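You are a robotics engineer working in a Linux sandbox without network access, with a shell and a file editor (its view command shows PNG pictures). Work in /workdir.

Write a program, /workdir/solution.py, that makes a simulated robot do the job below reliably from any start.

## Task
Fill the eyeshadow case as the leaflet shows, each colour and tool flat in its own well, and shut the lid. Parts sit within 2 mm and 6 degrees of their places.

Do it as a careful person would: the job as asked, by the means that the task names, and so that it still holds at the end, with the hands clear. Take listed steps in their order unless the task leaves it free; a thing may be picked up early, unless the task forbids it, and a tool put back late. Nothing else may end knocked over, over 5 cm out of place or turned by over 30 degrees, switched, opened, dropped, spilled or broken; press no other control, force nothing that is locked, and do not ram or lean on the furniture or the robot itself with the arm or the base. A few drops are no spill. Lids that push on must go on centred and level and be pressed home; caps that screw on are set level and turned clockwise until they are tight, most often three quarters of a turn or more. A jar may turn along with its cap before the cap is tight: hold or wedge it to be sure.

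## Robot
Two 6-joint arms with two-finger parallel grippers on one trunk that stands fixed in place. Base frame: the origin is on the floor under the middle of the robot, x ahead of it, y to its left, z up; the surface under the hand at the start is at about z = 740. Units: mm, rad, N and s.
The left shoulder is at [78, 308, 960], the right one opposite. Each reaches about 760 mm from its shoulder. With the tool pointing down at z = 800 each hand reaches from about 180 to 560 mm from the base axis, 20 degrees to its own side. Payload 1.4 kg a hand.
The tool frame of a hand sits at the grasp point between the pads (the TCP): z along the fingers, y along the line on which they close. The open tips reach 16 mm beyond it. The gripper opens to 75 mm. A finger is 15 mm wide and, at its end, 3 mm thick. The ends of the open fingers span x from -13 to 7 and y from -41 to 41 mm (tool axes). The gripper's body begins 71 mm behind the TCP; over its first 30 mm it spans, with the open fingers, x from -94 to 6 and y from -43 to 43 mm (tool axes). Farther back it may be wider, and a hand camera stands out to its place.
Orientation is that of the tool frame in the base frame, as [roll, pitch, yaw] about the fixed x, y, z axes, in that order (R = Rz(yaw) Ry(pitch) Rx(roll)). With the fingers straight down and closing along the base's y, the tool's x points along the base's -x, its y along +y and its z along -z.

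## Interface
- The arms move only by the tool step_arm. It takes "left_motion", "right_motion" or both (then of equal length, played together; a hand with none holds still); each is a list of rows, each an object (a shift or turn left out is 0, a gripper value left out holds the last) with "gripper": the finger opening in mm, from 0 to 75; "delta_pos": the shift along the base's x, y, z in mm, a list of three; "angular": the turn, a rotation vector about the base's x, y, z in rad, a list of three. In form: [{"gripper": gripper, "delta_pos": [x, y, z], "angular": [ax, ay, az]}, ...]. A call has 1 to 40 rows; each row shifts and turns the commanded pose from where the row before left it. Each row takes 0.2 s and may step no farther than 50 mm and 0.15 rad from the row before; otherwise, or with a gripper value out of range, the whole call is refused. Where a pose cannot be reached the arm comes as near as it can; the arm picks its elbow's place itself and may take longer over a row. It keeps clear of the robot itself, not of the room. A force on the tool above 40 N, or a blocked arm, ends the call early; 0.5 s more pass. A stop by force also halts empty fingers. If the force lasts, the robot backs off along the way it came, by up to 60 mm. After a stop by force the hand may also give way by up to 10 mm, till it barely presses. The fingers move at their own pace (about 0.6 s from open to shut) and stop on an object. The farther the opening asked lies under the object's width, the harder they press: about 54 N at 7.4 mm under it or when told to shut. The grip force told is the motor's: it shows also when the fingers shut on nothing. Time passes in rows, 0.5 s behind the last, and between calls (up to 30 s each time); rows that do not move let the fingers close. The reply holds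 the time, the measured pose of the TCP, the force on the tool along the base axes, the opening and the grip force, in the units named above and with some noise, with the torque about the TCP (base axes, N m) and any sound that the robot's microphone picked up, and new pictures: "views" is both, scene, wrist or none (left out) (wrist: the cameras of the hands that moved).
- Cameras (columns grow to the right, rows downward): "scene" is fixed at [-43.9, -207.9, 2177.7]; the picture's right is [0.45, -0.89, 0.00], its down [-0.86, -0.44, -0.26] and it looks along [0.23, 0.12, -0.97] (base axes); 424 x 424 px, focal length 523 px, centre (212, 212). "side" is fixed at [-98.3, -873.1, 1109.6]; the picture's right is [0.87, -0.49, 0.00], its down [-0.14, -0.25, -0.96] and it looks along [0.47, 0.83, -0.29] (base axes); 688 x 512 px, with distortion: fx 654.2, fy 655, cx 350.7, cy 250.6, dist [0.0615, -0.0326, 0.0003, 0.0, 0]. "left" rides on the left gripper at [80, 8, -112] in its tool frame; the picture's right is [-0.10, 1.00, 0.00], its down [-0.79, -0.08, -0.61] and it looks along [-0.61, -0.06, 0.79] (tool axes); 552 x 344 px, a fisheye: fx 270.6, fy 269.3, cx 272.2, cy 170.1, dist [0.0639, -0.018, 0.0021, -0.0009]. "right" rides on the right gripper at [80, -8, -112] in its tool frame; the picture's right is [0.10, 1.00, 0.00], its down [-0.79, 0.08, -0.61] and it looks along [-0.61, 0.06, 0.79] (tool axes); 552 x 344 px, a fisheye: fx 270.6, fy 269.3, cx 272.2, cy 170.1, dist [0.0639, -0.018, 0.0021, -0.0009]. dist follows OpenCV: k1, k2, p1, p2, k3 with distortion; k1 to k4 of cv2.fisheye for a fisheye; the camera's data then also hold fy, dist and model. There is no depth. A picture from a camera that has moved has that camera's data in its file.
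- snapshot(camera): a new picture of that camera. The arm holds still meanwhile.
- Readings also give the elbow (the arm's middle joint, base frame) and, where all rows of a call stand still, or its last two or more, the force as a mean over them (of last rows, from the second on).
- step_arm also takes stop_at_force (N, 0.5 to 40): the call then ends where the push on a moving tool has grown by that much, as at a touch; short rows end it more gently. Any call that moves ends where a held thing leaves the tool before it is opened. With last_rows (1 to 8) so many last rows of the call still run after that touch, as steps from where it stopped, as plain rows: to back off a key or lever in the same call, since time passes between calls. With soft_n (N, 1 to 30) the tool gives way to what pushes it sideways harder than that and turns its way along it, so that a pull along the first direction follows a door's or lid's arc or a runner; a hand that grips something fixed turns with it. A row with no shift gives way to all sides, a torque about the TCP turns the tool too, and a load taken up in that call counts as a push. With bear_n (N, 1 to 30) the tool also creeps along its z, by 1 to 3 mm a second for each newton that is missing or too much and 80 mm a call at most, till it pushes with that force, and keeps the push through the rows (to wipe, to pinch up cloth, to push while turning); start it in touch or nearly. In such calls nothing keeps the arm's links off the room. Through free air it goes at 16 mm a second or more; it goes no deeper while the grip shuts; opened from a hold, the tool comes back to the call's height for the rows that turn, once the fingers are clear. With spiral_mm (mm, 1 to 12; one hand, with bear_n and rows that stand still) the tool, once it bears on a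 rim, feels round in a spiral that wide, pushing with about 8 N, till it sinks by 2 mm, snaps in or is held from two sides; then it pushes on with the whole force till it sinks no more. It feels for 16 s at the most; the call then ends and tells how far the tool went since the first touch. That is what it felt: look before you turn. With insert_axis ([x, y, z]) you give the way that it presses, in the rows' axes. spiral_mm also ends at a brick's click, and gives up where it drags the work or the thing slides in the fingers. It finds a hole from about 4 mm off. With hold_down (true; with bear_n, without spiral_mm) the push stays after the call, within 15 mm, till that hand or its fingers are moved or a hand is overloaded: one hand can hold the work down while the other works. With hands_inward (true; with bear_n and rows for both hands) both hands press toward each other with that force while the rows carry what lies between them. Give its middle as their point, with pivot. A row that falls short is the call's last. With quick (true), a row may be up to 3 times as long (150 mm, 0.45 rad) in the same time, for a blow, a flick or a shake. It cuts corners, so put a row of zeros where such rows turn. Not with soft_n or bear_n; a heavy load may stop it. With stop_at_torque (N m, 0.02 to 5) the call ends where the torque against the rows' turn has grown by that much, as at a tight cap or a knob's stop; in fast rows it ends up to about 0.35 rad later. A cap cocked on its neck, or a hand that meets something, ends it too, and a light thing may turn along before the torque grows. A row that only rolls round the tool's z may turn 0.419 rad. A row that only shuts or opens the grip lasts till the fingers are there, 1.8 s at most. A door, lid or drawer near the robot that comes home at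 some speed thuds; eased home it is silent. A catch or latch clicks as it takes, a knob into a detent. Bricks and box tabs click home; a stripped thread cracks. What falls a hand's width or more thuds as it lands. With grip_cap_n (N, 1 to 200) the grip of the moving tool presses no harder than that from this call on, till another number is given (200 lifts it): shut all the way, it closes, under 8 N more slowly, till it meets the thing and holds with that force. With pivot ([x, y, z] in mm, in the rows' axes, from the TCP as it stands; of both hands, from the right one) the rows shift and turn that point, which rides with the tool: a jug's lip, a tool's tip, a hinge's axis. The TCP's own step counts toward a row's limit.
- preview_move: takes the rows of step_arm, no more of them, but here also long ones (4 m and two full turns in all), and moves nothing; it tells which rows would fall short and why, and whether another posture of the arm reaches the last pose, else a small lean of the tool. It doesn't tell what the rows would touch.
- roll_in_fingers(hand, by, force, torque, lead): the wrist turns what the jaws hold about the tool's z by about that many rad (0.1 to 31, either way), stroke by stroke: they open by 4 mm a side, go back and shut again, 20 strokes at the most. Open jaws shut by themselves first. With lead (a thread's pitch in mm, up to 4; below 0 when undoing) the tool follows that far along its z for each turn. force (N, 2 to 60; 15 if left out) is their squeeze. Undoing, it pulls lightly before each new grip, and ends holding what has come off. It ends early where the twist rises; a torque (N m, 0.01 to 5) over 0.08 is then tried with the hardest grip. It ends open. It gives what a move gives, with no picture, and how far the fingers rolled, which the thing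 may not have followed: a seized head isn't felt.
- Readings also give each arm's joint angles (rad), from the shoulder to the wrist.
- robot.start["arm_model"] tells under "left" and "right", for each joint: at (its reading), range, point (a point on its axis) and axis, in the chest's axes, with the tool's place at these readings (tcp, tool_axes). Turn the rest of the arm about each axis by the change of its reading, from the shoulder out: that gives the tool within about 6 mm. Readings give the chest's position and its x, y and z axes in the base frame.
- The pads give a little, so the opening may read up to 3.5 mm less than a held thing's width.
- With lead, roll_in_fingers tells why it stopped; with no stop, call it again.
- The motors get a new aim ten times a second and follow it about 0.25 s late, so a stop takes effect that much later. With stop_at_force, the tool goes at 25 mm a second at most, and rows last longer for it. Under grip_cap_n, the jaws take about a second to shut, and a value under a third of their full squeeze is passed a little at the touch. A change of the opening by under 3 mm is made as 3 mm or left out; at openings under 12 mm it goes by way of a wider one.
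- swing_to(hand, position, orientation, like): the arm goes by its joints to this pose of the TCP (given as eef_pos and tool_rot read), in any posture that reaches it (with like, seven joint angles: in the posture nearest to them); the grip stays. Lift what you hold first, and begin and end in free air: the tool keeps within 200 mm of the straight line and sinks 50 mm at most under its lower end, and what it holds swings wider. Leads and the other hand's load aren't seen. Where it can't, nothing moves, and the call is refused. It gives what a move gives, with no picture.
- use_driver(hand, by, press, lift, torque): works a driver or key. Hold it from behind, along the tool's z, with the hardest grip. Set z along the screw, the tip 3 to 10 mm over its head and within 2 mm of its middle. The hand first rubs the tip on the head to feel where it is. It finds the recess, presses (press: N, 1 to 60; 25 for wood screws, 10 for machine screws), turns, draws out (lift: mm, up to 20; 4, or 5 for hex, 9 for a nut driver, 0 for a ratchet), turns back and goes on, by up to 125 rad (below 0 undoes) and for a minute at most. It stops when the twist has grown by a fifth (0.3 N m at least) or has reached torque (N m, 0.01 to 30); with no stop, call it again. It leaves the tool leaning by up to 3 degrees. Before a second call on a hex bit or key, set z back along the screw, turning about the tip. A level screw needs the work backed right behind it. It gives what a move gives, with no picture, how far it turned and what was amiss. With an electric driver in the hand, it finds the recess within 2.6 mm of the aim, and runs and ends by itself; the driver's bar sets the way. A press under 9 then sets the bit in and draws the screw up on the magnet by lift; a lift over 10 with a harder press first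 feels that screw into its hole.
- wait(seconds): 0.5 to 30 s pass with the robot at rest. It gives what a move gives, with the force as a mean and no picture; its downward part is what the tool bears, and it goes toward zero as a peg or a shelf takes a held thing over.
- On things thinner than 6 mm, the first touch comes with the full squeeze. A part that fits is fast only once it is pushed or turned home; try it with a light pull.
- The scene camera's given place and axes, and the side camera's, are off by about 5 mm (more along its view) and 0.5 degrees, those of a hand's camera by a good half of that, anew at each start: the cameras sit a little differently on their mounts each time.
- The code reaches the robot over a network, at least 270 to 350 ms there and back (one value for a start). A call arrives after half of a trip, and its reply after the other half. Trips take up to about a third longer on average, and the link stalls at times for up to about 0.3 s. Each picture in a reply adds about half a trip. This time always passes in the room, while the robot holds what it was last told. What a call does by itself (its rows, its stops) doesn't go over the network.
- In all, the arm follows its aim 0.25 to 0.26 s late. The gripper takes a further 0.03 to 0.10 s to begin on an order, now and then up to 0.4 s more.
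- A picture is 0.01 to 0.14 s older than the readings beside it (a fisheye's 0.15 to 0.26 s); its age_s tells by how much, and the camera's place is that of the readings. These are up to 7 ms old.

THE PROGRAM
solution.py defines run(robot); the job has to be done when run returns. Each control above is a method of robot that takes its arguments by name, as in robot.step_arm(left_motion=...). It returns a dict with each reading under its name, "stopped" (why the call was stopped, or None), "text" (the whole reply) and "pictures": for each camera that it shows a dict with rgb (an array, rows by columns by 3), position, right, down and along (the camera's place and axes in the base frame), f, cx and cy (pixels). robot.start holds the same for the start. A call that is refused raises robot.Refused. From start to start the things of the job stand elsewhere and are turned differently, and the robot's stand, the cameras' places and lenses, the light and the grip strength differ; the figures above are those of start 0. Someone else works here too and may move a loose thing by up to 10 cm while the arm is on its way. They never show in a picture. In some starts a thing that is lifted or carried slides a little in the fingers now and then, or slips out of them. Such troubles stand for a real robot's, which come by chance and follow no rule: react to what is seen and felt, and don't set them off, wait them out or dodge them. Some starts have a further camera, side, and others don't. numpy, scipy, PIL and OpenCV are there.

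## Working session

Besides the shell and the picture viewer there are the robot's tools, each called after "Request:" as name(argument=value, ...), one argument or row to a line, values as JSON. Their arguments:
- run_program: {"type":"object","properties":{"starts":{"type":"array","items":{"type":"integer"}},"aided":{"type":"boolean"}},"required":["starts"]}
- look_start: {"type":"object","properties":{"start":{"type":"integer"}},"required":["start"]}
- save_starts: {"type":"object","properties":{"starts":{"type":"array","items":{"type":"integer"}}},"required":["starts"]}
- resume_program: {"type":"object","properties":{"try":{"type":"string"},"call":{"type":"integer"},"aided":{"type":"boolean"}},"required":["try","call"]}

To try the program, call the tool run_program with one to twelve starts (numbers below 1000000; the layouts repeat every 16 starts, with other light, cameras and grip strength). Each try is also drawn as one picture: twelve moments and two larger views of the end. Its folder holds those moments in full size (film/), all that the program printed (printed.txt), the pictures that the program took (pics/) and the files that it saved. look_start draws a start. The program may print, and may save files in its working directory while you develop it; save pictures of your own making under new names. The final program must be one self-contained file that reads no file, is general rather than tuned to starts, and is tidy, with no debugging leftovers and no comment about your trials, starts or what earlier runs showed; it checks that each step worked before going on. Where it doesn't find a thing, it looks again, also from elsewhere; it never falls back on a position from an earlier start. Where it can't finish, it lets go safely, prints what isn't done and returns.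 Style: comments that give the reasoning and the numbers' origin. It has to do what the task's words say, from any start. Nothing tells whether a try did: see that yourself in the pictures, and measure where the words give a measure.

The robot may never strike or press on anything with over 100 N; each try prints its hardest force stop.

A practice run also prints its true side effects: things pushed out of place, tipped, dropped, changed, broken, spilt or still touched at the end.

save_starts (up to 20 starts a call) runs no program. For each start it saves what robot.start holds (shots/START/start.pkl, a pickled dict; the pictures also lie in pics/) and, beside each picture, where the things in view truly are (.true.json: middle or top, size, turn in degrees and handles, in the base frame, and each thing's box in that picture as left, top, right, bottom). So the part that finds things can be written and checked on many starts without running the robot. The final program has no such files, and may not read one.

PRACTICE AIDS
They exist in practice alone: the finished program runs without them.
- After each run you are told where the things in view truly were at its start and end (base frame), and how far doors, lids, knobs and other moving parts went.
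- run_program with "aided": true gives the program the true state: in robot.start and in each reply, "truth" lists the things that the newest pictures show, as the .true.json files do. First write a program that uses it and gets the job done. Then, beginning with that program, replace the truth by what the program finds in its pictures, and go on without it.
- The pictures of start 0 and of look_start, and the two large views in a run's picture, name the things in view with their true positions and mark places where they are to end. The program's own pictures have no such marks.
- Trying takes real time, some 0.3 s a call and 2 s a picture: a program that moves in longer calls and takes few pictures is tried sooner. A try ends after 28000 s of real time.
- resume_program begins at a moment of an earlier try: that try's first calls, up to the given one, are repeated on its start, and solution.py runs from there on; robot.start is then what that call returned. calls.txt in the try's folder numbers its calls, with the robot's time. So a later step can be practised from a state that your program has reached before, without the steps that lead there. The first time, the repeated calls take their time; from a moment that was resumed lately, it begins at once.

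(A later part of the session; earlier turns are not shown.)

```bash
cd /workdir; cat dev/p9_job.py
```

```text
# ---------------------------------------------------------------- the job

SQUEEZE = 6.0  # mm under a thing's width: some 35 N


class Job(Finder):
    def __init__(self, robot):
        super().__init__(robot)
        self.held, self.missed = None, []

    def spots(self, fit):
        return resting_places(self.room, self.arms, case.seat(fit.name)[0] if fit.name in WELL else fit.p, fit)

    def worn(self, arm, p, R):
        """A cost for a pose that has been tried in vain."""
        return 2.0 * sum(a is arm and np.linalg.norm(at - p) < 12 and np.linalg.norm(axes - R) < 0.4 for a, at, axes in self.missed)

    def plan(self, fit, detour):
        """The best grip's cost, that grip, and whether it leads to the well or, costing `detour`, to the board."""
        spots = self.spots(fit)
        best = (np.inf, None, False)
        for arm in self.arms:
            after = {}
            for grip in sorted(grips(self.room, arm, fit), key=lambda g: g.cost):
                cost = grip.cost + 0.7 * (arm is not self.busy) + self.worn(arm, grip.p, grip.R)
                if cost > best[0]:
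                    continue
                if grip.kind not in after:
                    ways = entries(self.room, grip, fit.name) if grounded(fit) and fit.name in WELL else []
                    after[grip.kind] = (ways[0].cost if ways else np.inf, True)
                    if after[grip.kind][0] > detour and cost + detour < best[0]:
                        aside = lay_downs(self.room, grip, spots, landings(fit))
                        after[grip.kind] = min(after[grip.kind], (aside[0][0] + detour if aside else np.inf, False))
                if cost + after[grip.kind][0] < best[0]:
                    best = (cost + after[grip.kind][0], grip, after[grip.kind][1])
        LOG('plan', fit.name, best[0], best[1] and (best[1].arm.name, best[1].kind, best[1].cost), best[2]) #DEV
        return best

    def shove(self, fit):
        """Push a thing that lies too far off toward the robot. False if there is no way to."""
        ways = [(cost + self.worn(arm, p, R), arm, p, end, R) for arm in self.arms for cost, p, end, R in shoves(self.room, arm, fit)]
        cost, arm, p, end, R = min(ways, key=lambda way: way[0], default=(np.inf,) * 5)
        if cost == np.inf:
            return False
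        LOG('shove', cost, fit.p, p, end, R[:, 2], R[:, 1], arm.joints(p, R)[1]) #DEV
        self.missed.append((arm, p, R))
        arm.errors = arm.learnt.copy()
        if self.travel(arm, p + 24 * UP, R, 0):
            miss = self.settle(arm, p, R, beyond=5.0)
            low = UP * (np.clip(miss[2], -3, 2) - 1)
            self.track(arm, [(at + low, R) for at in np.linspace(p, end, 6)], 6)
            LOG('shoved', miss, arm.pose()[0] - end) #DEV
            self.glide(arm, arm.pose()[0] - 8 * unit(end - p) + 28 * UP, R)
        return True

    def sight(self, view, grip, fit):
        """Correct a thing's pose by a picture from the gripping hand, which shares its errors. False if it is gone."""
        (at, axes), shape = grip.found, grip.shape
        if not shape.tool and unit(view.p - at) @ axes[:, 2] < 0.35:
            return True
        # The outline's size tells the height less well than the ground does.
        spread = np.array([5, 5, 0.1, 1, 1, 5]) if fit.flat else np.array([4, 4, 0.7, 3, 3, 3])
        now = follow(view, shape, at, axes, (10, 6, 3.5, 2.5), spread)
        if now is None or not may_be(now, fit.name) and now.doubt < 3:
            LOG('gone', now and now.name) #DEV
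            return False
        turned = turn_of(now.R @ axes.T)
        LOG('sight', at, now.p - at, np.degrees(turned), now.support, now.grow) #DEV
        grip.found = now.p, turn(turned * UP * (not shape.round) if fit.flat else turned) @ axes
        return True

    def reach_round(self, grip, fit):
        """Lower the open fingers round a thing till it is well between their pads."""
        arm = grip.arm
        for _ in range(4):
            miss = self.settle(arm, *grip.tool(*grip.found), beyond=6.0 * grounded(fit))
            if grounded(fit):
                # The arm's error in height is under 4.5 mm; if it stops higher, a finger stands on the thing.
                if miss[2] > 4.5:
                    LOG('stands on it', miss) #DEV
                    continue
                arm.errors[2] += miss[2]
                LOG('touch', miss) #DEV
                self.sight(self.look(arm), grip, fit)
            p, R = grip.tool(*grip.found)
            miss = (arm.pose()[0] - p) @ turn(UP * np.arctan2(-R[0, 1], R[1, 1]))
            LOG('round it', miss) #DEV
            if (np.abs(miss) < [2.5, 3.5, 1.8]).all():
                return True
        return False

    def take(self, grip, fit):
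        """Close the fingers on a thing and lift it. False if it has moved away, or is not held."""
        arm, shape = grip.arm, grip.shape
        arm.errors = arm.learnt.copy()
        self.missed.append((arm, grip.p, grip.R))
        back = unit(UP - grip.R[:, 2]) * max(24, shape.hull(*grip.found)[:, 2].max() - (grip.p + TIP * grip.R[:, 2])[2] + 14)
        if not self.travel(arm, grip.p + back, grip.R, grip.width + shape.slack):
            return False
        view = self.look(arm)
        if case.distance(fit.p) < 0:
            self.trim(arm, view)
        if not self.sight(view, grip, fit):
            self.forget(fit.p)
            self.note(view, fit.p, 130)
            return False
        if not self.reach_round(grip, fit):
            self.glide(arm, grip.p + back, grip.R)
            return False
        self.grip(arm, grip.width - SQUEEZE)
        LOG('closed', arm.width, arm.squeeze) #DEV
        self.held = grip
        if self.holding():
            grip.hold(*grip.found, *arm.pose())
            self.feel(self.look(arm), np.array([3, 3, 0.2, 5, 5, 2]))
            self.glide(arm, arm.pose()[0] + back, grip.R)
        if not self.holding():
            LOG('NOT HELD', arm.width) #DEV
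            self.let_go(shape.slack, back)
            return False
        self.forget(fit.p)
        return True

    def holding(self):
        """The pads give, so that the opening reads up to 3.5 mm under the width; empty, they shut by SQUEEZE."""
        return bool(self.held) and -4.2 < self.held.arm.width - self.held.width < 2.5 and self.held.arm.squeeze > 4

    def let_go(self, slack, away):
        arm = self.held.arm
        p, R = arm.pose()
        self.grip(arm, self.held.width + slack)
        self.held = None
        self.glide(arm, p + away, R)

    def feel(self, view, spread):
        """Measure how the thing sits in the fingers. The pads centre it and square it to themselves."""
        grip, shape = self.held, self.held.shape
        normal = unit(grip.axes[:, 2] * [1, 0, 1])
        long = unit(np.cross(np.cross(normal, grip.axes[:, 0]), normal))
        if not shape.round:
            long = np.array([0, np.sign(long[1]), 0]) if abs(long[1]) > 0.7 else unit(long * [1, 0, 1])
        p, R = grip.arm.pose()
        at, axes = p + R @ (grip.at * [1, 0, 1]), R @ np.c_[long, np.cross(normal, long), normal]
        grip.hold(at, axes, p, R)
        fit = (shape.tool or unit(view.p - at) @ axes[:, 2] > 0.35) and follow(view, shape, at, axes, (10, 6, 3.5, 2.5), spread)
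        if fit:
            grip.hold(fit.p, fit.R, p, R)
            LOG('held', grip.at, grip.axes[:, 2], 'moved', fit.p - at, np.degrees(turn_of(fit.R @ axes.T)), 'grow', fit.grow, fit.support) #DEV
        else: #DEV
            LOG('not felt', fit) #DEV

    def slide_in(self, entry):
        """Dip the held thing into its well and draw it to the wall. False if the readings say that it is not there."""
        grip, arm = self.held, self.held.arm
        ahead = case.R @ entry.ahead

        def off():
            """From where it should end: onward, aside, up."""
            LOG('   off', (grip.thing()[0] - entry.pose()[0]) @ np.c_[ahead, np.cross(UP, ahead), UP], np.degrees(turn_of(grip.thing()[1] @ entry.pose()[1].T)), 'tips', tip_height(*arm.pose(), grip.width)) #DEV
            return (grip.thing()[0] - entry.pose()[0]) @ np.c_[ahead, np.cross(UP, ahead), UP]

        for _ in range(4):
            self.settle(arm, *grip.tool(*entry.pose(SHORT)), beyond=4.0)
            onward, aside, _ = off()
            if not self.holding():
                return False
            if not -8.5 < onward < -0.5 or abs(aside) > 2.5:
                continue
            for pull in (2.0, 3.2):
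                if self.holding() and onward < -0.9:
                    at, axes = grip.thing()
                    shift = (entry.pose()[0] - at + ahead) * [1, 1, 0]
                    self.drag(arm, at - HEIGHT * axes[:, 2], shift, 1.5, pull)
                    onward, aside, _ = off()
            if self.holding() and abs(onward) < 2.5 and abs(aside) < 2.5:
                return True
        return False

    def insert(self, name):
        """Carry the held thing to its well and leave it there. False if it is lost or does not go in."""
        grip, arm = self.held, self.held.arm
        for _ in range(3):
            ways = entries(self.room, grip, name)
            if not ways:
                return False
            p, R = grip.tool(*ways[0].pose(SHORT))
            if not self.travel(arm, p + 17 * UP, R) and self.holding():
                continue
            view = self.holding() and self.look(arm)
            if not self.holding():
                return False
            if not self.trim(arm, view, name):
                self.find_case(arm)
                continue
            # What slides in the fingers slides mostly down.
            self.feel(view, np.array([0.7, 0.7, 2, 5, 5, 2]))
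            ways[0].suit(grip)
            LOG('entry', name, ways[0].cost, ways[0].dip, ways[0].ahead, np.degrees(np.arccos(ways[0].axes[2, 2]))) #DEV
            if self.slide_in(ways[0]):
                self.let_go(10, 26 * UP)
                return True
            if not self.holding():
                return False
        return False

    def put_down(self, fit):
        """Set the held thing on a free spot of the board, face up if the hand can turn that far."""
        grip, arm = self.held, self.held.arm
        self.glide(arm, arm.pose()[0] + UP * max(0, 32 - arm.pose()[0][2]), arm.pose()[1])
        fit.flat = False
        ways = lay_downs(self.room, grip, self.spots(fit), landings(fit))
        if not ways:
            raise Stuck(f"there is no room to set the {fit.name} down")
        _, at, axes = ways[0]
        p, R = grip.tool(at, axes)
        LOG('put down', at, axes[:, 2], ways[0][0]) #DEV
        self.travel(arm, p + 24 * UP, R)
        if self.holding():
            self.settle(arm, p, R, beyond=4.0)
        self.let_go(12, 34 * unit(UP - arm.pose()[1][:, 2]))

    def release(self):
        """Set down what is held right where the hand is."""
        if self.held:
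            p, R = self.held.arm.pose()
            X = np.concatenate([p + finger_points(self.held.width) @ R.T, self.held.shape.hull(*self.held.thing())])
            self.settle(self.held.arm, p - UP * (X[:, 2] - ground(X)).min(), R, beyond=2.0)
            self.let_go(12, 34 * UP)

    def fill(self, name):
        last, detour = np.array([60, 240 if SHAPE[name].round else -260, BOARD_Z]), 6.0
        for _ in range(10):
            fit = self.find(name, last)
            last = fit.p
            LOG('found', fit.name, fit.p, fit.R[:, 2], fit.floor, fit.flat, fit.doubt) #DEV
            if np.linalg.norm(fit.p - case.seat(name)[0]) < 3 and self.sits(self.busy, fit.sights[-1].view, name):
                return
            cost, grip, direct = self.plan(fit, detour)
            if (grip is None or grip.cost > 8) and fit.flat and self.shove(fit):
                continue
            if grip is None:
                raise Stuck(f"no hand can take the {name}")
            if not self.take(grip, fit):
                continue
            if direct and self.insert(name):
                if self.sits(grip.arm, self.look(grip.arm), name):
                    return
                LOG('NOT SEATED', name) #DEV
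                last = case.seat(name)[0]
                continue
            if self.holding():
                detour += 6 * grounded(fit)
                self.put_down(fit)
            else:
                LOG('LOST', grip.arm.pose()[0], grip.arm.width) #DEV
                self.let_go(grip.shape.slack, 20 * UP)
            last = grip.arm.pose()[0] * [1, 1, 0]
            self.note(self.look(grip.arm), last, 60)
        raise Stuck(f"the {name} does not go into its well")

    def check(self):
        """Look once more at each well that counts as filled: later work may have disturbed it."""
        view = None
        for name in sorted(self.room.filled, key=lambda name: WELL[name][1]):
            seat = case.seat(name)[0]
            if view is None or np.linalg.norm(view.p - seat) > 215 or not seated(self.trim(self.busy, view, name), name):
                view = self.look_at(self.nearer_arm(seat), seat, 160, opening=75)
            self.room.filled.remove(name)
            if not self.sits(self.busy, view, name):
                LOG('CHECK FAILED', name) #DEV

    def raise_lid(self, arm):
        """Take the lid between open fingers at its side and swing it over to 55 degrees, where it begins to sink."""
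        out = case.R[:, 1] * arm.side
        way = [straddle(arm, angle, 120, 0.4) for angle in np.linspace(LID_OPEN, rad(55), 11)]
        p, R = way[0]
        if self.travel(arm, p - 45 * R[:, 2] + 20 * out, R, STRADDLE) and self.glide(arm, p, R):
            self.send(arm, arm.paced([arm.nearest(*pose) for pose in way[1:]], 12), still=2, learn=0)
        LOG('swept', arm.pose()[0] - way[-1][0], self.reply[arm.name + '_contact_force']) #DEV
        p, R = arm.pose()
        self.glide(arm, p + 50 * out + 20 * UP, R, 10)

    def press_lid(self, arm):
        """Follow the lid down with shut fingers and press it home. They come down where no pan or tool is under it."""
        def over(angle, beyond=0.0):
            tip = case.pose(HINGE + 135 * np.array([-np.cos(angle), 0, np.sin(angle)]) + [0, 42.3 * arm.side, -beyond], SEATED)[0]
            poses = [tool_axes(arm.bearing(tip), rad(pitch)) for pitch in range(0, 45, 5)]
            return min(((tip - TIP * R[:, 2], R) for R in poses), key=lambda pose: arm.effort(*pose))

        arm.opening, (p, R) = 0.0, over(rad(100))
        high = [(np.r_[at[:2], 215], R) for at in (arm.pose()[0], p)]
        self.send(arm, arm.paced([arm.nearest(*pose) for pose in high + [(p, R)]], 35), still=1)
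        self.send(arm, arm.paced([arm.nearest(*over(angle)) for angle in np.linspace(rad(100), rad(8), 12)[1:]], 10), still=1, learn=0)
        # The arm gives 2.5 mm for each newton, so this presses with some 12 N.
        p, R = over(0.0)
        self.send(arm, arm.paced([arm.nearest(p - 25 * UP, R)], 5), still=2, learn=0)
        height = (arm.pose()[0] + TIP * arm.pose()[1][:, 2])[2]
        LOG('pressed', height, self.clicked, self.reply[arm.name + '_contact_force']) #DEV
        self.glide(arm, p + 45 * UP, R)
        return height

    def shut(self):
        """True once the lid has clicked home, or bears the fingertips at its shut height of 10 mm."""
        self.clicked = False
        for arm in self.arms * 2:
            arm.errors = arm.learnt.copy()
            if not self.trim(arm, self.look_at(arm, case.pose([0, 60 * arm.side, 0], SEATED)[0], 200, opening=60)):
                self.find_case(arm)
            self.raise_lid(arm)
            if 7.5 < self.press_lid(arm) < 13 or self.clicked:
                self.room.lid_open = False
                return True
        return False

    def do(self):
        self.set_up()
        for _ in range(3):
            for name in WELL:
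                try:
                    if name not in self.room.filled:
                        self.fill(name)
                        LOG('DONE', name) #DEV
                except Stuck as why:
                    print(why)
                    LOG('FAILED', name, why) #DEV
                    self.release()
            self.check()
            if len(self.room.filled) == len(WELL):
                break
        else:
            raise Stuck("the lid stays open, since these are not in their wells: " + ", ".join(n for n in WELL if n not in self.room.filled))
        if not self.shut():
            raise Stuck("the lid is not shut")


def run(robot):
    job = Job(robot)
    try:
        job.do()
        print("The case is filled and shut.")
    except (Stuck, robot.Refused) as why:
        print("Not done:", why)
        job.release()
    if job.busy:
        job.park(job.busy)
```

```bash
cd /workdir; cat dev/p3_arm.py dev/p6_move.py
```

```text
# ---------------------------------------------------------------- an arm and its camera

class Arm:
    """An arm's readings and what has been learnt of where it truly is.

    The unknowns, with their likely size: the case's place and yaw as this arm sees it, the zero errors of five
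    joints (the swivel's is part of the case's place), the sag of three, and the camera's shift and turn on its
    mount. Angles are in 0.01 rad, so that all are of one order.
    """
    SPREAD = np.array([15, 15, 4, 5] + [2, 2, 4, 4, 4] + [1, 1, 1] + [2.5] * 3 + [0.4] * 3)
    PLAY = np.array([2.5, 0, 0, 0, 1.5, 1.5]) * 1e-3
    FRICTION = np.array([7, 16, 15, 13, 9, 9]) * 1e-3  # rad by which each joint trails its aim
    STIFFNESS = np.array([75, 75, 75, 10, 10, 10]) * 1e3  # N mm per rad between aim and joint
    # The readings give the camera's place only roughly rounded; this is their mean (place, turn in degrees).
    MOUNT = {"left": ([80.1, 7.9, -112.8], [-28.43, -31.38, 91.77]),
             "right": ([80.0, -7.9, -112.9], [-30.56, -27.72, 81.10])}

    def __init__(self, name, start):
        self.name, self.side = name, 1 if name == "left" else -1
        self.chain = Chain(start["arm_model"][name], np.array(start["chest position"]), np.array(start["chest axes"]))
        self.origin, self.yaw = np.zeros(3), 0.0
        self.errors = np.zeros(len(self.SPREAD))
        self.learnt = self.errors.copy()
        self.board = np.full(3, 128.0)
        self.lag = np.array([-self.FRICTION, self.FRICTION])
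        self.motors = None
        self.read(start)
        self.command, self.opening = self.chain.forward(self.q), min(self.width, 75.0)
        self.adrift = True  # the robot's own idea of the command may differ by some millimetres
        self.steps = 0  # rows since the two were last made to agree
        self.refused = []  # postures that the robot would not take

    def read(self, reply):
        R = Rotation.from_euler("xyz", reply[self.name + "_tool_rot"]).as_matrix()
        motors = self.chain.inverse(np.array(reply[self.name + "_eef_pos"], float), R)[0]
        # A link stays behind until its motor has crossed the play.
        self.q = motors if self.motors is None else np.clip(self.q, motors - self.PLAY, motors + self.PLAY)
        self.motors = motors
        self.width, self.squeeze = float(reply[self.name + "_grip_width"]), float(reply[self.name + "_grip_force"])

    def bend(self, q, errors):
        """True less read joint angles: the zero errors, and sag that grows with each link's lever."""
        links = np.cumsum(((q - self.chain.at) * self.chain.sense + self.chain.zero)[1:4])
        levers = np.cumsum((np.sin(links) * [0.5, 0.5, 0.5])[::-1])[::-1]
        return 0.01 * np.r_[0, errors[4:7] + errors[9:12] * levers, errors[7:9]]

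    def pose(self, q=None, errors=None):
        """The tool's true place and axes."""
        q, errors = self.q if q is None else q, self.errors if errors is None else errors
        p, R = self.chain.forward(q + self.bend(q, errors))
        back = turn([0, 0, -self.yaw - 0.01 * errors[3]])
        return back @ (p - self.origin - errors[:3]), back @ R

    def joints(self, p, R):
        """The readings at which the tool has this pose, and the reach to spare there."""
        forth = turn([0, 0, self.yaw + 0.01 * self.errors[3]])
        q, spare = self.chain.inverse(forth @ p + self.origin + self.errors[:3], forth @ R)
        return q - self.bend(q - self.bend(q, self.errors), self.errors), spare

    def mount(self, errors=None):
        errors = self.errors if errors is None else errors
        place, turned = self.MOUNT[self.name]
        return place + errors[12:15], turn(0.01 * errors[15:18]) @ turn(rad(turned))

    def camera(self, q, errors=None):
        (p, R), (place, axes) = self.pose(q, errors), self.mount(errors)
        return p + R @ place, R @ axes

    def view(self, picture):
        """A picture just taken, with its camera's true place and the gripper masked."""
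        view = View(picture)
        view.q, view.width = self.q.copy(), self.width
        self.place(view)
        board = board_colour(view)
        view.board = self.board = self.board if board is None else board
        return view

    def place(self, view, margin=3):
        view.p, view.R = self.camera(view.q)
        view.hidden[:] = 0
        shapes = [np.array([[7, y, z] for y in (-48, 0, 48) for z in (-100, -57)])]
        for side in (-1, 1):
            inner, outer, rear, knee, heel, pad = finger_corners(view.width, side)
            down = np.array([0, side * 7, -18])
            shapes += [[inner, outer, rear, knee, (rear + pad) / 2],
                       [knee, (rear + pad) / 2, pad, pad + [-20, 0, -22], heel, heel + down, heel + [0, 0, -50]]]
        for shape in shapes:
            uv = view.pixel(np.array(shape), *self.mount())
            cv2.fillConvexPoly(view.hidden, cv2.convexHull(np.round(uv).astype(np.int32)), 1)
        view.hidden = cv2.dilate(view.hidden, np.ones((2 * margin + 1,) * 2, np.uint8))

    def calibrate(self, case_views, finger_views, reaches):
        """Fit the unknowns to the case's outline and to the fingers' own; gives the misfit on the case in px."""
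        for reach in reaches:
            fingers, cases = [], []
            for view in finger_views:
                view.p, view.R = self.mount()
                view.hidden[:] = 0
                fingers.append((view, *find_steps(view, finger_outline(view.width), min(reach, 3))))
            for view in case_views:
                self.place(view)
                cases.append((view, *find_steps(view, case_outline(view.p), reach)))

            def misfit(errors):
                # The joints' play blurs the case's evidence, the fingers' is sharp: it is weighted fourfold.
                mount = self.mount(errors)
                return np.concatenate(
                    [((v.pixel(X, *self.camera(v.q, errors)) - uv) * n).sum(1) for v, X, uv, n in cases]
                    + [4 * ((v.pixel(X, *mount) - uv) * n).sum(1) for v, X, uv, n in fingers])

            self.errors = solve(misfit, self.errors, self.SPREAD, 4.0, max(1.5, reach / 4), rounds=1)
        return np.median(np.abs(misfit(self.errors)[:sum(len(c[1]) for c in cases)])) if cases else 0.0

    def trim(self, view, empty):
        """Fit the case's place, and the arm's last errors, to the edges of the case and of these wells in one picture.

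        Gives the view relative to the case, or None if the case is not about there.
        """
        spread = np.array([3, 3, 1.5, 0.8, 0.15, 0.15, 0.2, 0.2, 0.2])

        def state(x):
            return case.p + np.r_[x[:2], 0], case.R @ turn(0.01 * x[2] * UP), self.learnt + np.r_[0, 0, x[3], 0, x[4:], np.zeros(9)]

        def eye(x):
            at, axes, errors = state(x)
            p, R = self.camera(view.q, errors)
            return (p - at) @ axes, axes.T @ R

        def attempt(reaches):
            x = np.zeros(len(spread))
            for reach in reaches:
                near.p, near.R = eye(x)
                edge = np.concatenate([case_outline(near.p)] + [well_outline(near.p, name) for name in empty if reach < 4])
                X, uv, n = find_steps(near, edge, reach)
                x = solve(lambda x: ((near.pixel(X, *eye(x)) - uv) * n).sum(1), x, spread, 1.0, max(0.5, reach / 6), rounds=1)
            hits = (np.abs(((near.pixel(X, *eye(x)) - uv) * n).sum(1)) < 1).sum()
            return hits / max(near.shows(near.pixel(edge[:, 0]), 6).sum(), 30), x

        # A wide search may lock on to the bright things just inside the edge, a narrow one may miss the edge.
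        near = copy.copy(view)
        support, x = max(map(attempt, ((5, 3, 2.5), (8, 5, 3, 2.5), (14, 7, 3, 2.5))), key=lambda found: found[0])
        near.p, near.R = eye(x)
        LOG('trim', x, support) #DEV
        if support < 0.5:
            return None
        case.p, case.R, self.errors = state(x)
        view.p, view.R = self.camera(view.q)
        return near

    def base(self):
        return turn([0, 0, -self.yaw - 0.01 * self.errors[3]]) @ (self.chain.base - self.origin - self.errors[:3])

    def bearing(self, p):
        return np.arctan2(*(p - self.base())[1::-1])

    def effort(self, p, R):
        """How awkward a pose is: infinite out of reach, growing near the ends of the reach and of the joints."""
        q, spare = self.joints(p, R)
        room = np.minimum(q - self.chain.range[:, 0], self.chain.range[:, 1] - q).min()
        if spare < 2 or room < 0.06 or any(np.abs(q - bad).max() < 0.1 for bad in self.refused):
            return np.inf
        return (max(0, 1 - spare / 40) ** 2 * 5 + max(0, 1 - room / 0.4) ** 2 * 3 + 0.15 * q[5] ** 2
                + (np.arccos(np.clip(-R[2, 2], -1, 1)) / 0.6) ** 2)

    def nearest(self, p, R):
        """Joints for a pose, drawn in toward the base as far as the reach demands."""
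        for _ in range(4):
            q, spare = self.joints(p, R)
            if spare >= 1.5:
                break
            p = p - (2 - spare) * 1.1 * heading(self.bearing(p))
        return np.clip(q, self.chain.range[:, 0] + 0.03, self.chain.range[:, 1] - 0.03)

    def lead(self, change, share=1.0):
        """How far beyond a goal the aim must lie for friction to let each joint get there."""
        return share * np.where(change > 0, self.lag[1] + self.PLAY, self.lag[0] - self.PLAY) * np.tanh(np.abs(change) / 0.002)

    def levers(self, point):
        """How a point that rides with the tool moves with each joint, in mm per rad."""
        p, R = self.pose()
        moved = [self.pose(self.q + 1e-4 * e) for e in np.eye(6)]
        return np.array([at + axes @ ((point - p) @ R) - point for at, axes in moved]) / 1e-4

    def rows(self, aims, opening):
        """Pairs of a row of step_arm and the pose that it commands, along these aims and within a row's limits.

        The robot drops steps of a small fraction of a millimetre, so these are saved up for a later row.
        """
        low = self.chain.range[:, 0] + [0.02, 0.02, 0.06, 0.02, 0.02, 0.02]
        last, (at, axes), pairs = self.aim, self.command, []
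        for goal in np.clip(aims, low, self.chain.range[:, 1] - 0.02):
            p, R = self.chain.forward(goal)
            count = max(np.linalg.norm(p - at) / 47, np.linalg.norm(turn_of(R @ axes.T)) / 0.14)
            for last in np.linspace(last, goal, 2 if count <= 1 else int(1.5 * count) + 2)[1:]:
                p, R = self.chain.forward(last)
                shift, turned = (p - at).round(1), turn_of(R @ axes.T).round(3)
                shift, turned = shift * (np.abs(shift).max() > 0.45), turned * (np.abs(turned).max() > 0.0025)
                at, axes = at + shift, turn(turned) @ axes
                pairs.append(({"delta_pos": shift.tolist(), "angular": turned.tolist(), "gripper": opening}, (at, axes)))
        return pairs

    @property
    def aim(self):
        return self.chain.inverse(*self.command)[0]

    def paced(self, corners, speed):
        """Aims along a polygon in joint space, starting and ending gently; `speed` is the top one in mm a row."""
        fine = np.concatenate([np.linspace(a, b, 8, endpoint=False) for a, b in zip([self.aim, *corners], corners)] + [corners[-1:]])
        poses = [self.chain.forward(q) for q in fine]
        steps = [max(np.linalg.norm(b[0] - a[0]) / speed, np.linalg.norm(turn_of(b[1] @ a[1].T)) / min(0.13, speed / 150), 1e-6)
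                 for a, b in zip(poses, poses[1:])]
        way = np.r_[0, np.cumsum(steps)]
        count = int(np.ceil(way[-1] + min(3, 2 * np.sqrt(way[-1]))))
        pace = np.minimum(np.minimum(np.arange(count), np.arange(count)[::-1]) + 0.5, 3)
        marks = np.cumsum(pace) / pace.sum() * way[-1]
        return np.array([np.interp(marks, way, joint) for joint in fine.T]).T

    def find_fingers(self, view):
        """Slide the mount till the fingers' outline lies on that in the picture, then fit it."""
        edge, best = finger_outline(view.width), (-np.inf, None)
        for dx in np.arange(-9, 9.1, 1.5):
            for dy in np.arange(-8, 8.1):
                self.errors[12:14] = dx, dy
                view.p, view.R = self.mount()
                uv, n = across(view, edge)
                contrast = view.sample(view.grey, uv + 2 * n) - view.sample(view.grey, uv - 2 * n)
                best = max(best, (np.minimum(contrast, 40).sum(), (dx, dy)))
        self.errors[12:14] = best[1]
        self.calibrate([], [view], (3, 3))

    def find_case(self, view, span):
        """Shift and turn the case till its outline has dark inside and light outside."""
        self.place(view, 6)
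        outline = [(cv2.GaussianBlur(view.grey, (0, 0), 2), case_outline(view.p)[::2])]
        shift, yaw, _ = match(view, outline, around(0, span, 4), around(0, span, 4), around(0, span / 400, 0.02), 5)
        self.errors[:3] += turn([0, 0, self.yaw + 0.01 * self.errors[3]]) @ shift
        self.errors[3] += 100 * yaw


# ---------------------------------------------------------------- moving

class Stuck(Exception):
    """A step cannot be done from where things are."""


class Mover:
    """The two arms, moved one at a time while the other waits at its side of the table."""

    def __init__(self, robot):
        self.robot = robot
        self.arms = [Arm(name, robot.start) for name in HANDS]
        self.room, self.busy, self.reply, self.clicked = None, None, robot.start, False

    def note_reply(self, reply):
        self.reply = reply
        self.clicked |= "click" in reply["text"]
        for arm in self.arms:
            arm.read(reply)

    def send(self, arm, aims=(), still=0, opening=None, learn=0.25, **options):
        """Run the arm through these aims, then `still` rows with a new opening if given. False if it ended early."""
        before = arm.q
        pairs = arm.rows(aims, arm.opening) if len(aims) else []
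        arm.opening = arm.opening if opening is None else float(np.clip(opening, 0, 75))
        pairs += [({"gripper": arm.opening}, pairs[-1][1] if pairs else arm.command)] * still
        arm.steps += len(pairs)
        for k in range(0, len(pairs), 40):
            self.note_reply(self.robot.step_arm(**{arm.name + "_motion": [row for row, _ in pairs[k:k + 40]]}, **options))
            # After a stop, or a row that fell short, the robot counts the next shift from about where the tool is.
            if self.reply["stopped"] or "out of reach" in self.reply["text"]:
                LOG('STOPPED', self.reply["stopped"], arm.name, arm.pose()[0], arm.pose()[1][:, 2], np.degrees(arm.q).round()) #DEV
                arm.command, arm.adrift = arm.chain.forward(arm.motors), True
                return False
            arm.command = pairs[k:k + 40][-1][1]
        # A joint that has just moved trails its aim by its friction.
        lag = arm.aim - arm.motors
        for k, way in enumerate((-1, 1)):
            fresh = (way * (arm.q - before) > 0.004) & (not arm.adrift) & (way * lag > 0.1 * arm.FRICTION) & (way * lag < 2.2 * arm.FRICTION)
            arm.lag[k] += learn * fresh * (lag - arm.lag[k])
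        return True

    def anchor(self, arm):
        """In free air: give the command as a whole pose, so that the robot and the program agree on it again."""
        p, R = arm.command
        try:
            self.note_reply(self.robot.swing_to(hand=arm.name, position=p.tolist(), like=self.reply[arm.name + "_joint angles"],
                                                orientation=Rotation.from_matrix(R).as_euler("xyz").tolist()))
            arm.adrift, arm.steps = bool(self.reply["stopped"]), 0
        except self.robot.Refused as why:
            LOG('anchor refused', why) #DEV
            pass

    def look(self, arm):
        """The view of a hand's camera. A picture is older than its readings, so the arm has to have stood still."""
        for _ in range(4):
            before = arm.pose()[0]
            self.send(arm, still=1, learn=0, views="wrist")
            if arm.name in self.reply["pictures"] and np.linalg.norm(arm.pose()[0] - before) < 1.0:
                break
            LOG('not still', arm.pose()[0] - before) #DEV
        pictures = self.reply["pictures"] or self.robot.snapshot(camera=arm.name)["pictures"]
        return arm.view(pictures[arm.name])

    def grip(self, arm, opening):
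        """Move the fingers alone. Their jolt shakes the joints toward the aim, so the aim is first set where they are."""
        self.send(arm, [arm.motors] * 2, still=2, opening=opening, learn=0)

    def glide(self, arm, p, R, speed=12):
        """One short move, with allowance for friction."""
        goal = arm.nearest(p, R)
        return self.send(arm, arm.paced([goal + arm.lead(goal - arm.q, 0.8)], speed), still=1)

    def settle(self, arm, p, R, beyond=0.0):
        """Come down on a pose from 7 mm over it, and go on for `beyond` mm.

        A joint that starts from rest jumps by a millimetre or two, but one that has run for a while trails its
        aim steadily. So each joint backs off and comes in from a known side, those not needed for sinking first.
        """
        goal = arm.nearest(p, R)
        down = arm.nearest(p - UP, R) - goal
        sinking = np.abs(down) > 0.0008
        way = np.where(sinking, np.sign(down), [1, 1, -1, 1, 1, 1])
        start = goal - way * np.maximum(7 * np.abs(down), 0.006 + 2 * arm.PLAY)
        ahead, behind = arm.lead(way), arm.lead(-way)
        first = start + np.where((arm.q - start) * way < -0.002, ahead, behind)
        count = max(2, int(np.linalg.norm(arm.pose()[0] - p) / 6))
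        aims = [*np.linspace(arm.aim, first, count + 1)[1:], first]
        aims += [start + (goal - start) * np.where(sinking, k / 4, min(k / 2.5, 1)) + ahead for k in (0.3, 1, 2, 3, 4)]
        aims += [goal + ahead + down * sinking * depth for depth in np.linspace(0, beyond, int(np.ceil(beyond / 1.8)) + 1)[1:]]
        if self.send(arm, aims, still=1, learn=0):
            lag = arm.aim - arm.motors
            clean = (way * lag > 0) & (way * lag < 2.5 * arm.FRICTION) & (beyond == 0)
            for k, sense in enumerate((-1, 1)):
                arm.lag[k] += 0.5 * (clean & (way == sense)) * (lag - arm.lag[k])
            LOG('  settle', (arm.pose()[0] - p) @ turn([0, 0, arm.bearing(p)]), (goal - arm.q) * 1e3, (lag * 1e3).round(), sinking * way) #DEV
        return arm.pose()[0] - p

    def drag(self, arm, point, shift, press, pull):
        """Slide a point that touches the case by a few mm, and end with these forces (N) downward and onward.

        The wrist's two soft joints make the shift, and the shoulder bears down. The other joints only take their
        share of the load, and so stay where their friction holds them.
        """
        levers, move = arm.levers(point), np.zeros(6)
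        move[3:5] = np.linalg.solve(levers[3:5, :2].T, shift[:2])
        move[1] = -(move @ levers)[2] / levers[1, 2]
        lead = arm.lead(np.r_[0, -levers[1, 2], 0, move[3:5] / 4, 0])
        pressing = arm.motors + lead * [1, 1, 1, 0, 0, 1] + levers @ (-press * UP) / arm.STIFFNESS
        goal = arm.motors + move + lead + levers @ (pull * unit(shift) - press * UP) / arm.STIFFNESS
        return self.send(arm, np.linspace(pressing, goal, 8), still=2, learn=0)

    def track(self, arm, poses, speed):
        """Follow a path closely, with allowance for friction all along it."""
        way = np.array([arm.nearest(*pose) for pose in poses])
        return self.send(arm, arm.paced(list(way + arm.lead(np.gradient(way, axis=0))), speed), still=1, learn=0)

    def route(self, arm, p, R):
        """Joint poses that lead to a pose, as low as is clear: what slips out on the way should not fall far."""
        (here, axes), goal, width = arm.pose(), arm.nearest(p, R), max(arm.width, arm.opening)
        points = np.concatenate([finger_points(width), body_points(width)])
        best = (-np.inf, None)
        for height in (-99, 33, 39, 48, 62, 90, 130, 170):
            for front in (False, True):
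                ends = [(at + UP * max(0, height - at[2]), a) for at, a in ((here, axes), (p, R))]
                poses = ends[:1] + [(np.r_[min(at[0], 20), at[1:]], a) for at, a in ends if front and at[0] > 20] + ends[1:]
                corners = [arm.q] + [arm.nearest(*pose) for pose in poses] + [goal]
                way = [arm.pose(q) for a, b in zip(corners[1:-2], corners[2:-1]) for q in np.linspace(a, b, 14)]
                X = np.array([at + points @ a.T for at, a in way])
                gap = np.minimum(self.room.gap(X), X[..., 2] - ground(X, 5)).min(1)
                # The arm strays some 10 mm from a fast path; a held pan hangs 5 mm below the tips.
                spare = gap.min() - min(16, max(gap[0], 6) - 1, max(gap[-1], 6) - 1) if height < 0 else gap.min() - 16
                if spare >= 0 and (height > 0 or gap.min() > 14 or np.linalg.norm(p - here) < 25):
                    return corners[1:]
                if gap.min() > best[0] + 2 and height > 0:
                    best = (gap.min(), corners[1:])
        LOG('tight route', best[0]) #DEV
        return best[1]

    def travel(self, arm, p, R, opening=None):
        if self.busy not in (None, arm):
            self.park(self.busy)
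        self.busy = arm
        if opening is not None:
            arm.opening = float(opening)
        corners = self.route(arm, p, R)
        last = next((c for c in corners[-2::-1] if np.abs(c - corners[-1]).max() > 0.01), arm.q)
        # Coming down, the soft arm is late anyway; the allowance for friction is kept small.
        corners[-1] = corners[-1] + arm.lead(corners[-1] - last, 0.6)
        arrived = self.send(arm, arm.paced(corners, 42), still=1)
        if arrived and (arm.adrift or arm.steps > 150 and arm.opening > arm.width - 2):
            self.anchor(arm)
        elif not arrived and not self.reply["stopped"]:
            arm.refused.append(corners[-1])
        return arrived

    def park(self, arm):
        q = arm.chain.inverse(arm.chain.base * [1, 1, 0] + [170, 190 * arm.side, 930], tool_axes(0.84 * arm.side))[0]
        self.send(arm, arm.paced(self.route(arm, *arm.pose(q)) if self.room else [q], 45))
        self.busy = None

    def look_at(self, arm, target, distance=175, facing=(), unlike=(), opening=None):
        """A picture of a place. The camera should see the sides `facing`, and not from the directions `unlike`."""
        place, _ = arm.mount()
        width = arm.opening if opening is None else opening
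        options = []
        for yaw in arm.bearing(target) + rad([0, -30, 30, -60, 60, -90, 90, -110, 110]):
            for pitch in rad([0, 15, 30, 42, -18, -36]):
                R = tool_axes(yaw, pitch)
                # The picture is free of the fingers up to 29 degrees from the tool's axis, and wide to the sides.
                for aside in (0, -0.5, 0.5):
                    sight = R @ unit([-0.33, aside, 1])
                    for far in (1, 1.25, 1.6, 2.1):
                        p = target - sight * distance * far - R @ place
                        cost = 3 * (far - 1) + abs(aside) + 0.2 * abs(wrap(yaw - arm.bearing(target)))
                        cost += sum(12 * max(0, 0.75 + sight @ n) for n in facing)
                        cost += sum(14 * max(0, 0.5 - np.linalg.norm(sight - unit(target - eye))) for eye in unlike)
                        options += [(cost, p, R)] * int(22 < p[2] < 260)
        best = (np.inf,)
        for cost, p, R in sorted(options, key=lambda option: option[0]):
            if cost > best[0]:
                break
            cost += 0.5 * arm.effort(p, R)
            if cost < best[0]:
                best = min(best, (cost + 2 * self.room.crowding(p - 10 * UP, R, width), p, R), key=lambda option: option[0])
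        if best[0] == np.inf:
            raise Stuck("there is no clear place to look from")
        self.travel(arm, *best[1:], opening)
        return self.look(arm)
```

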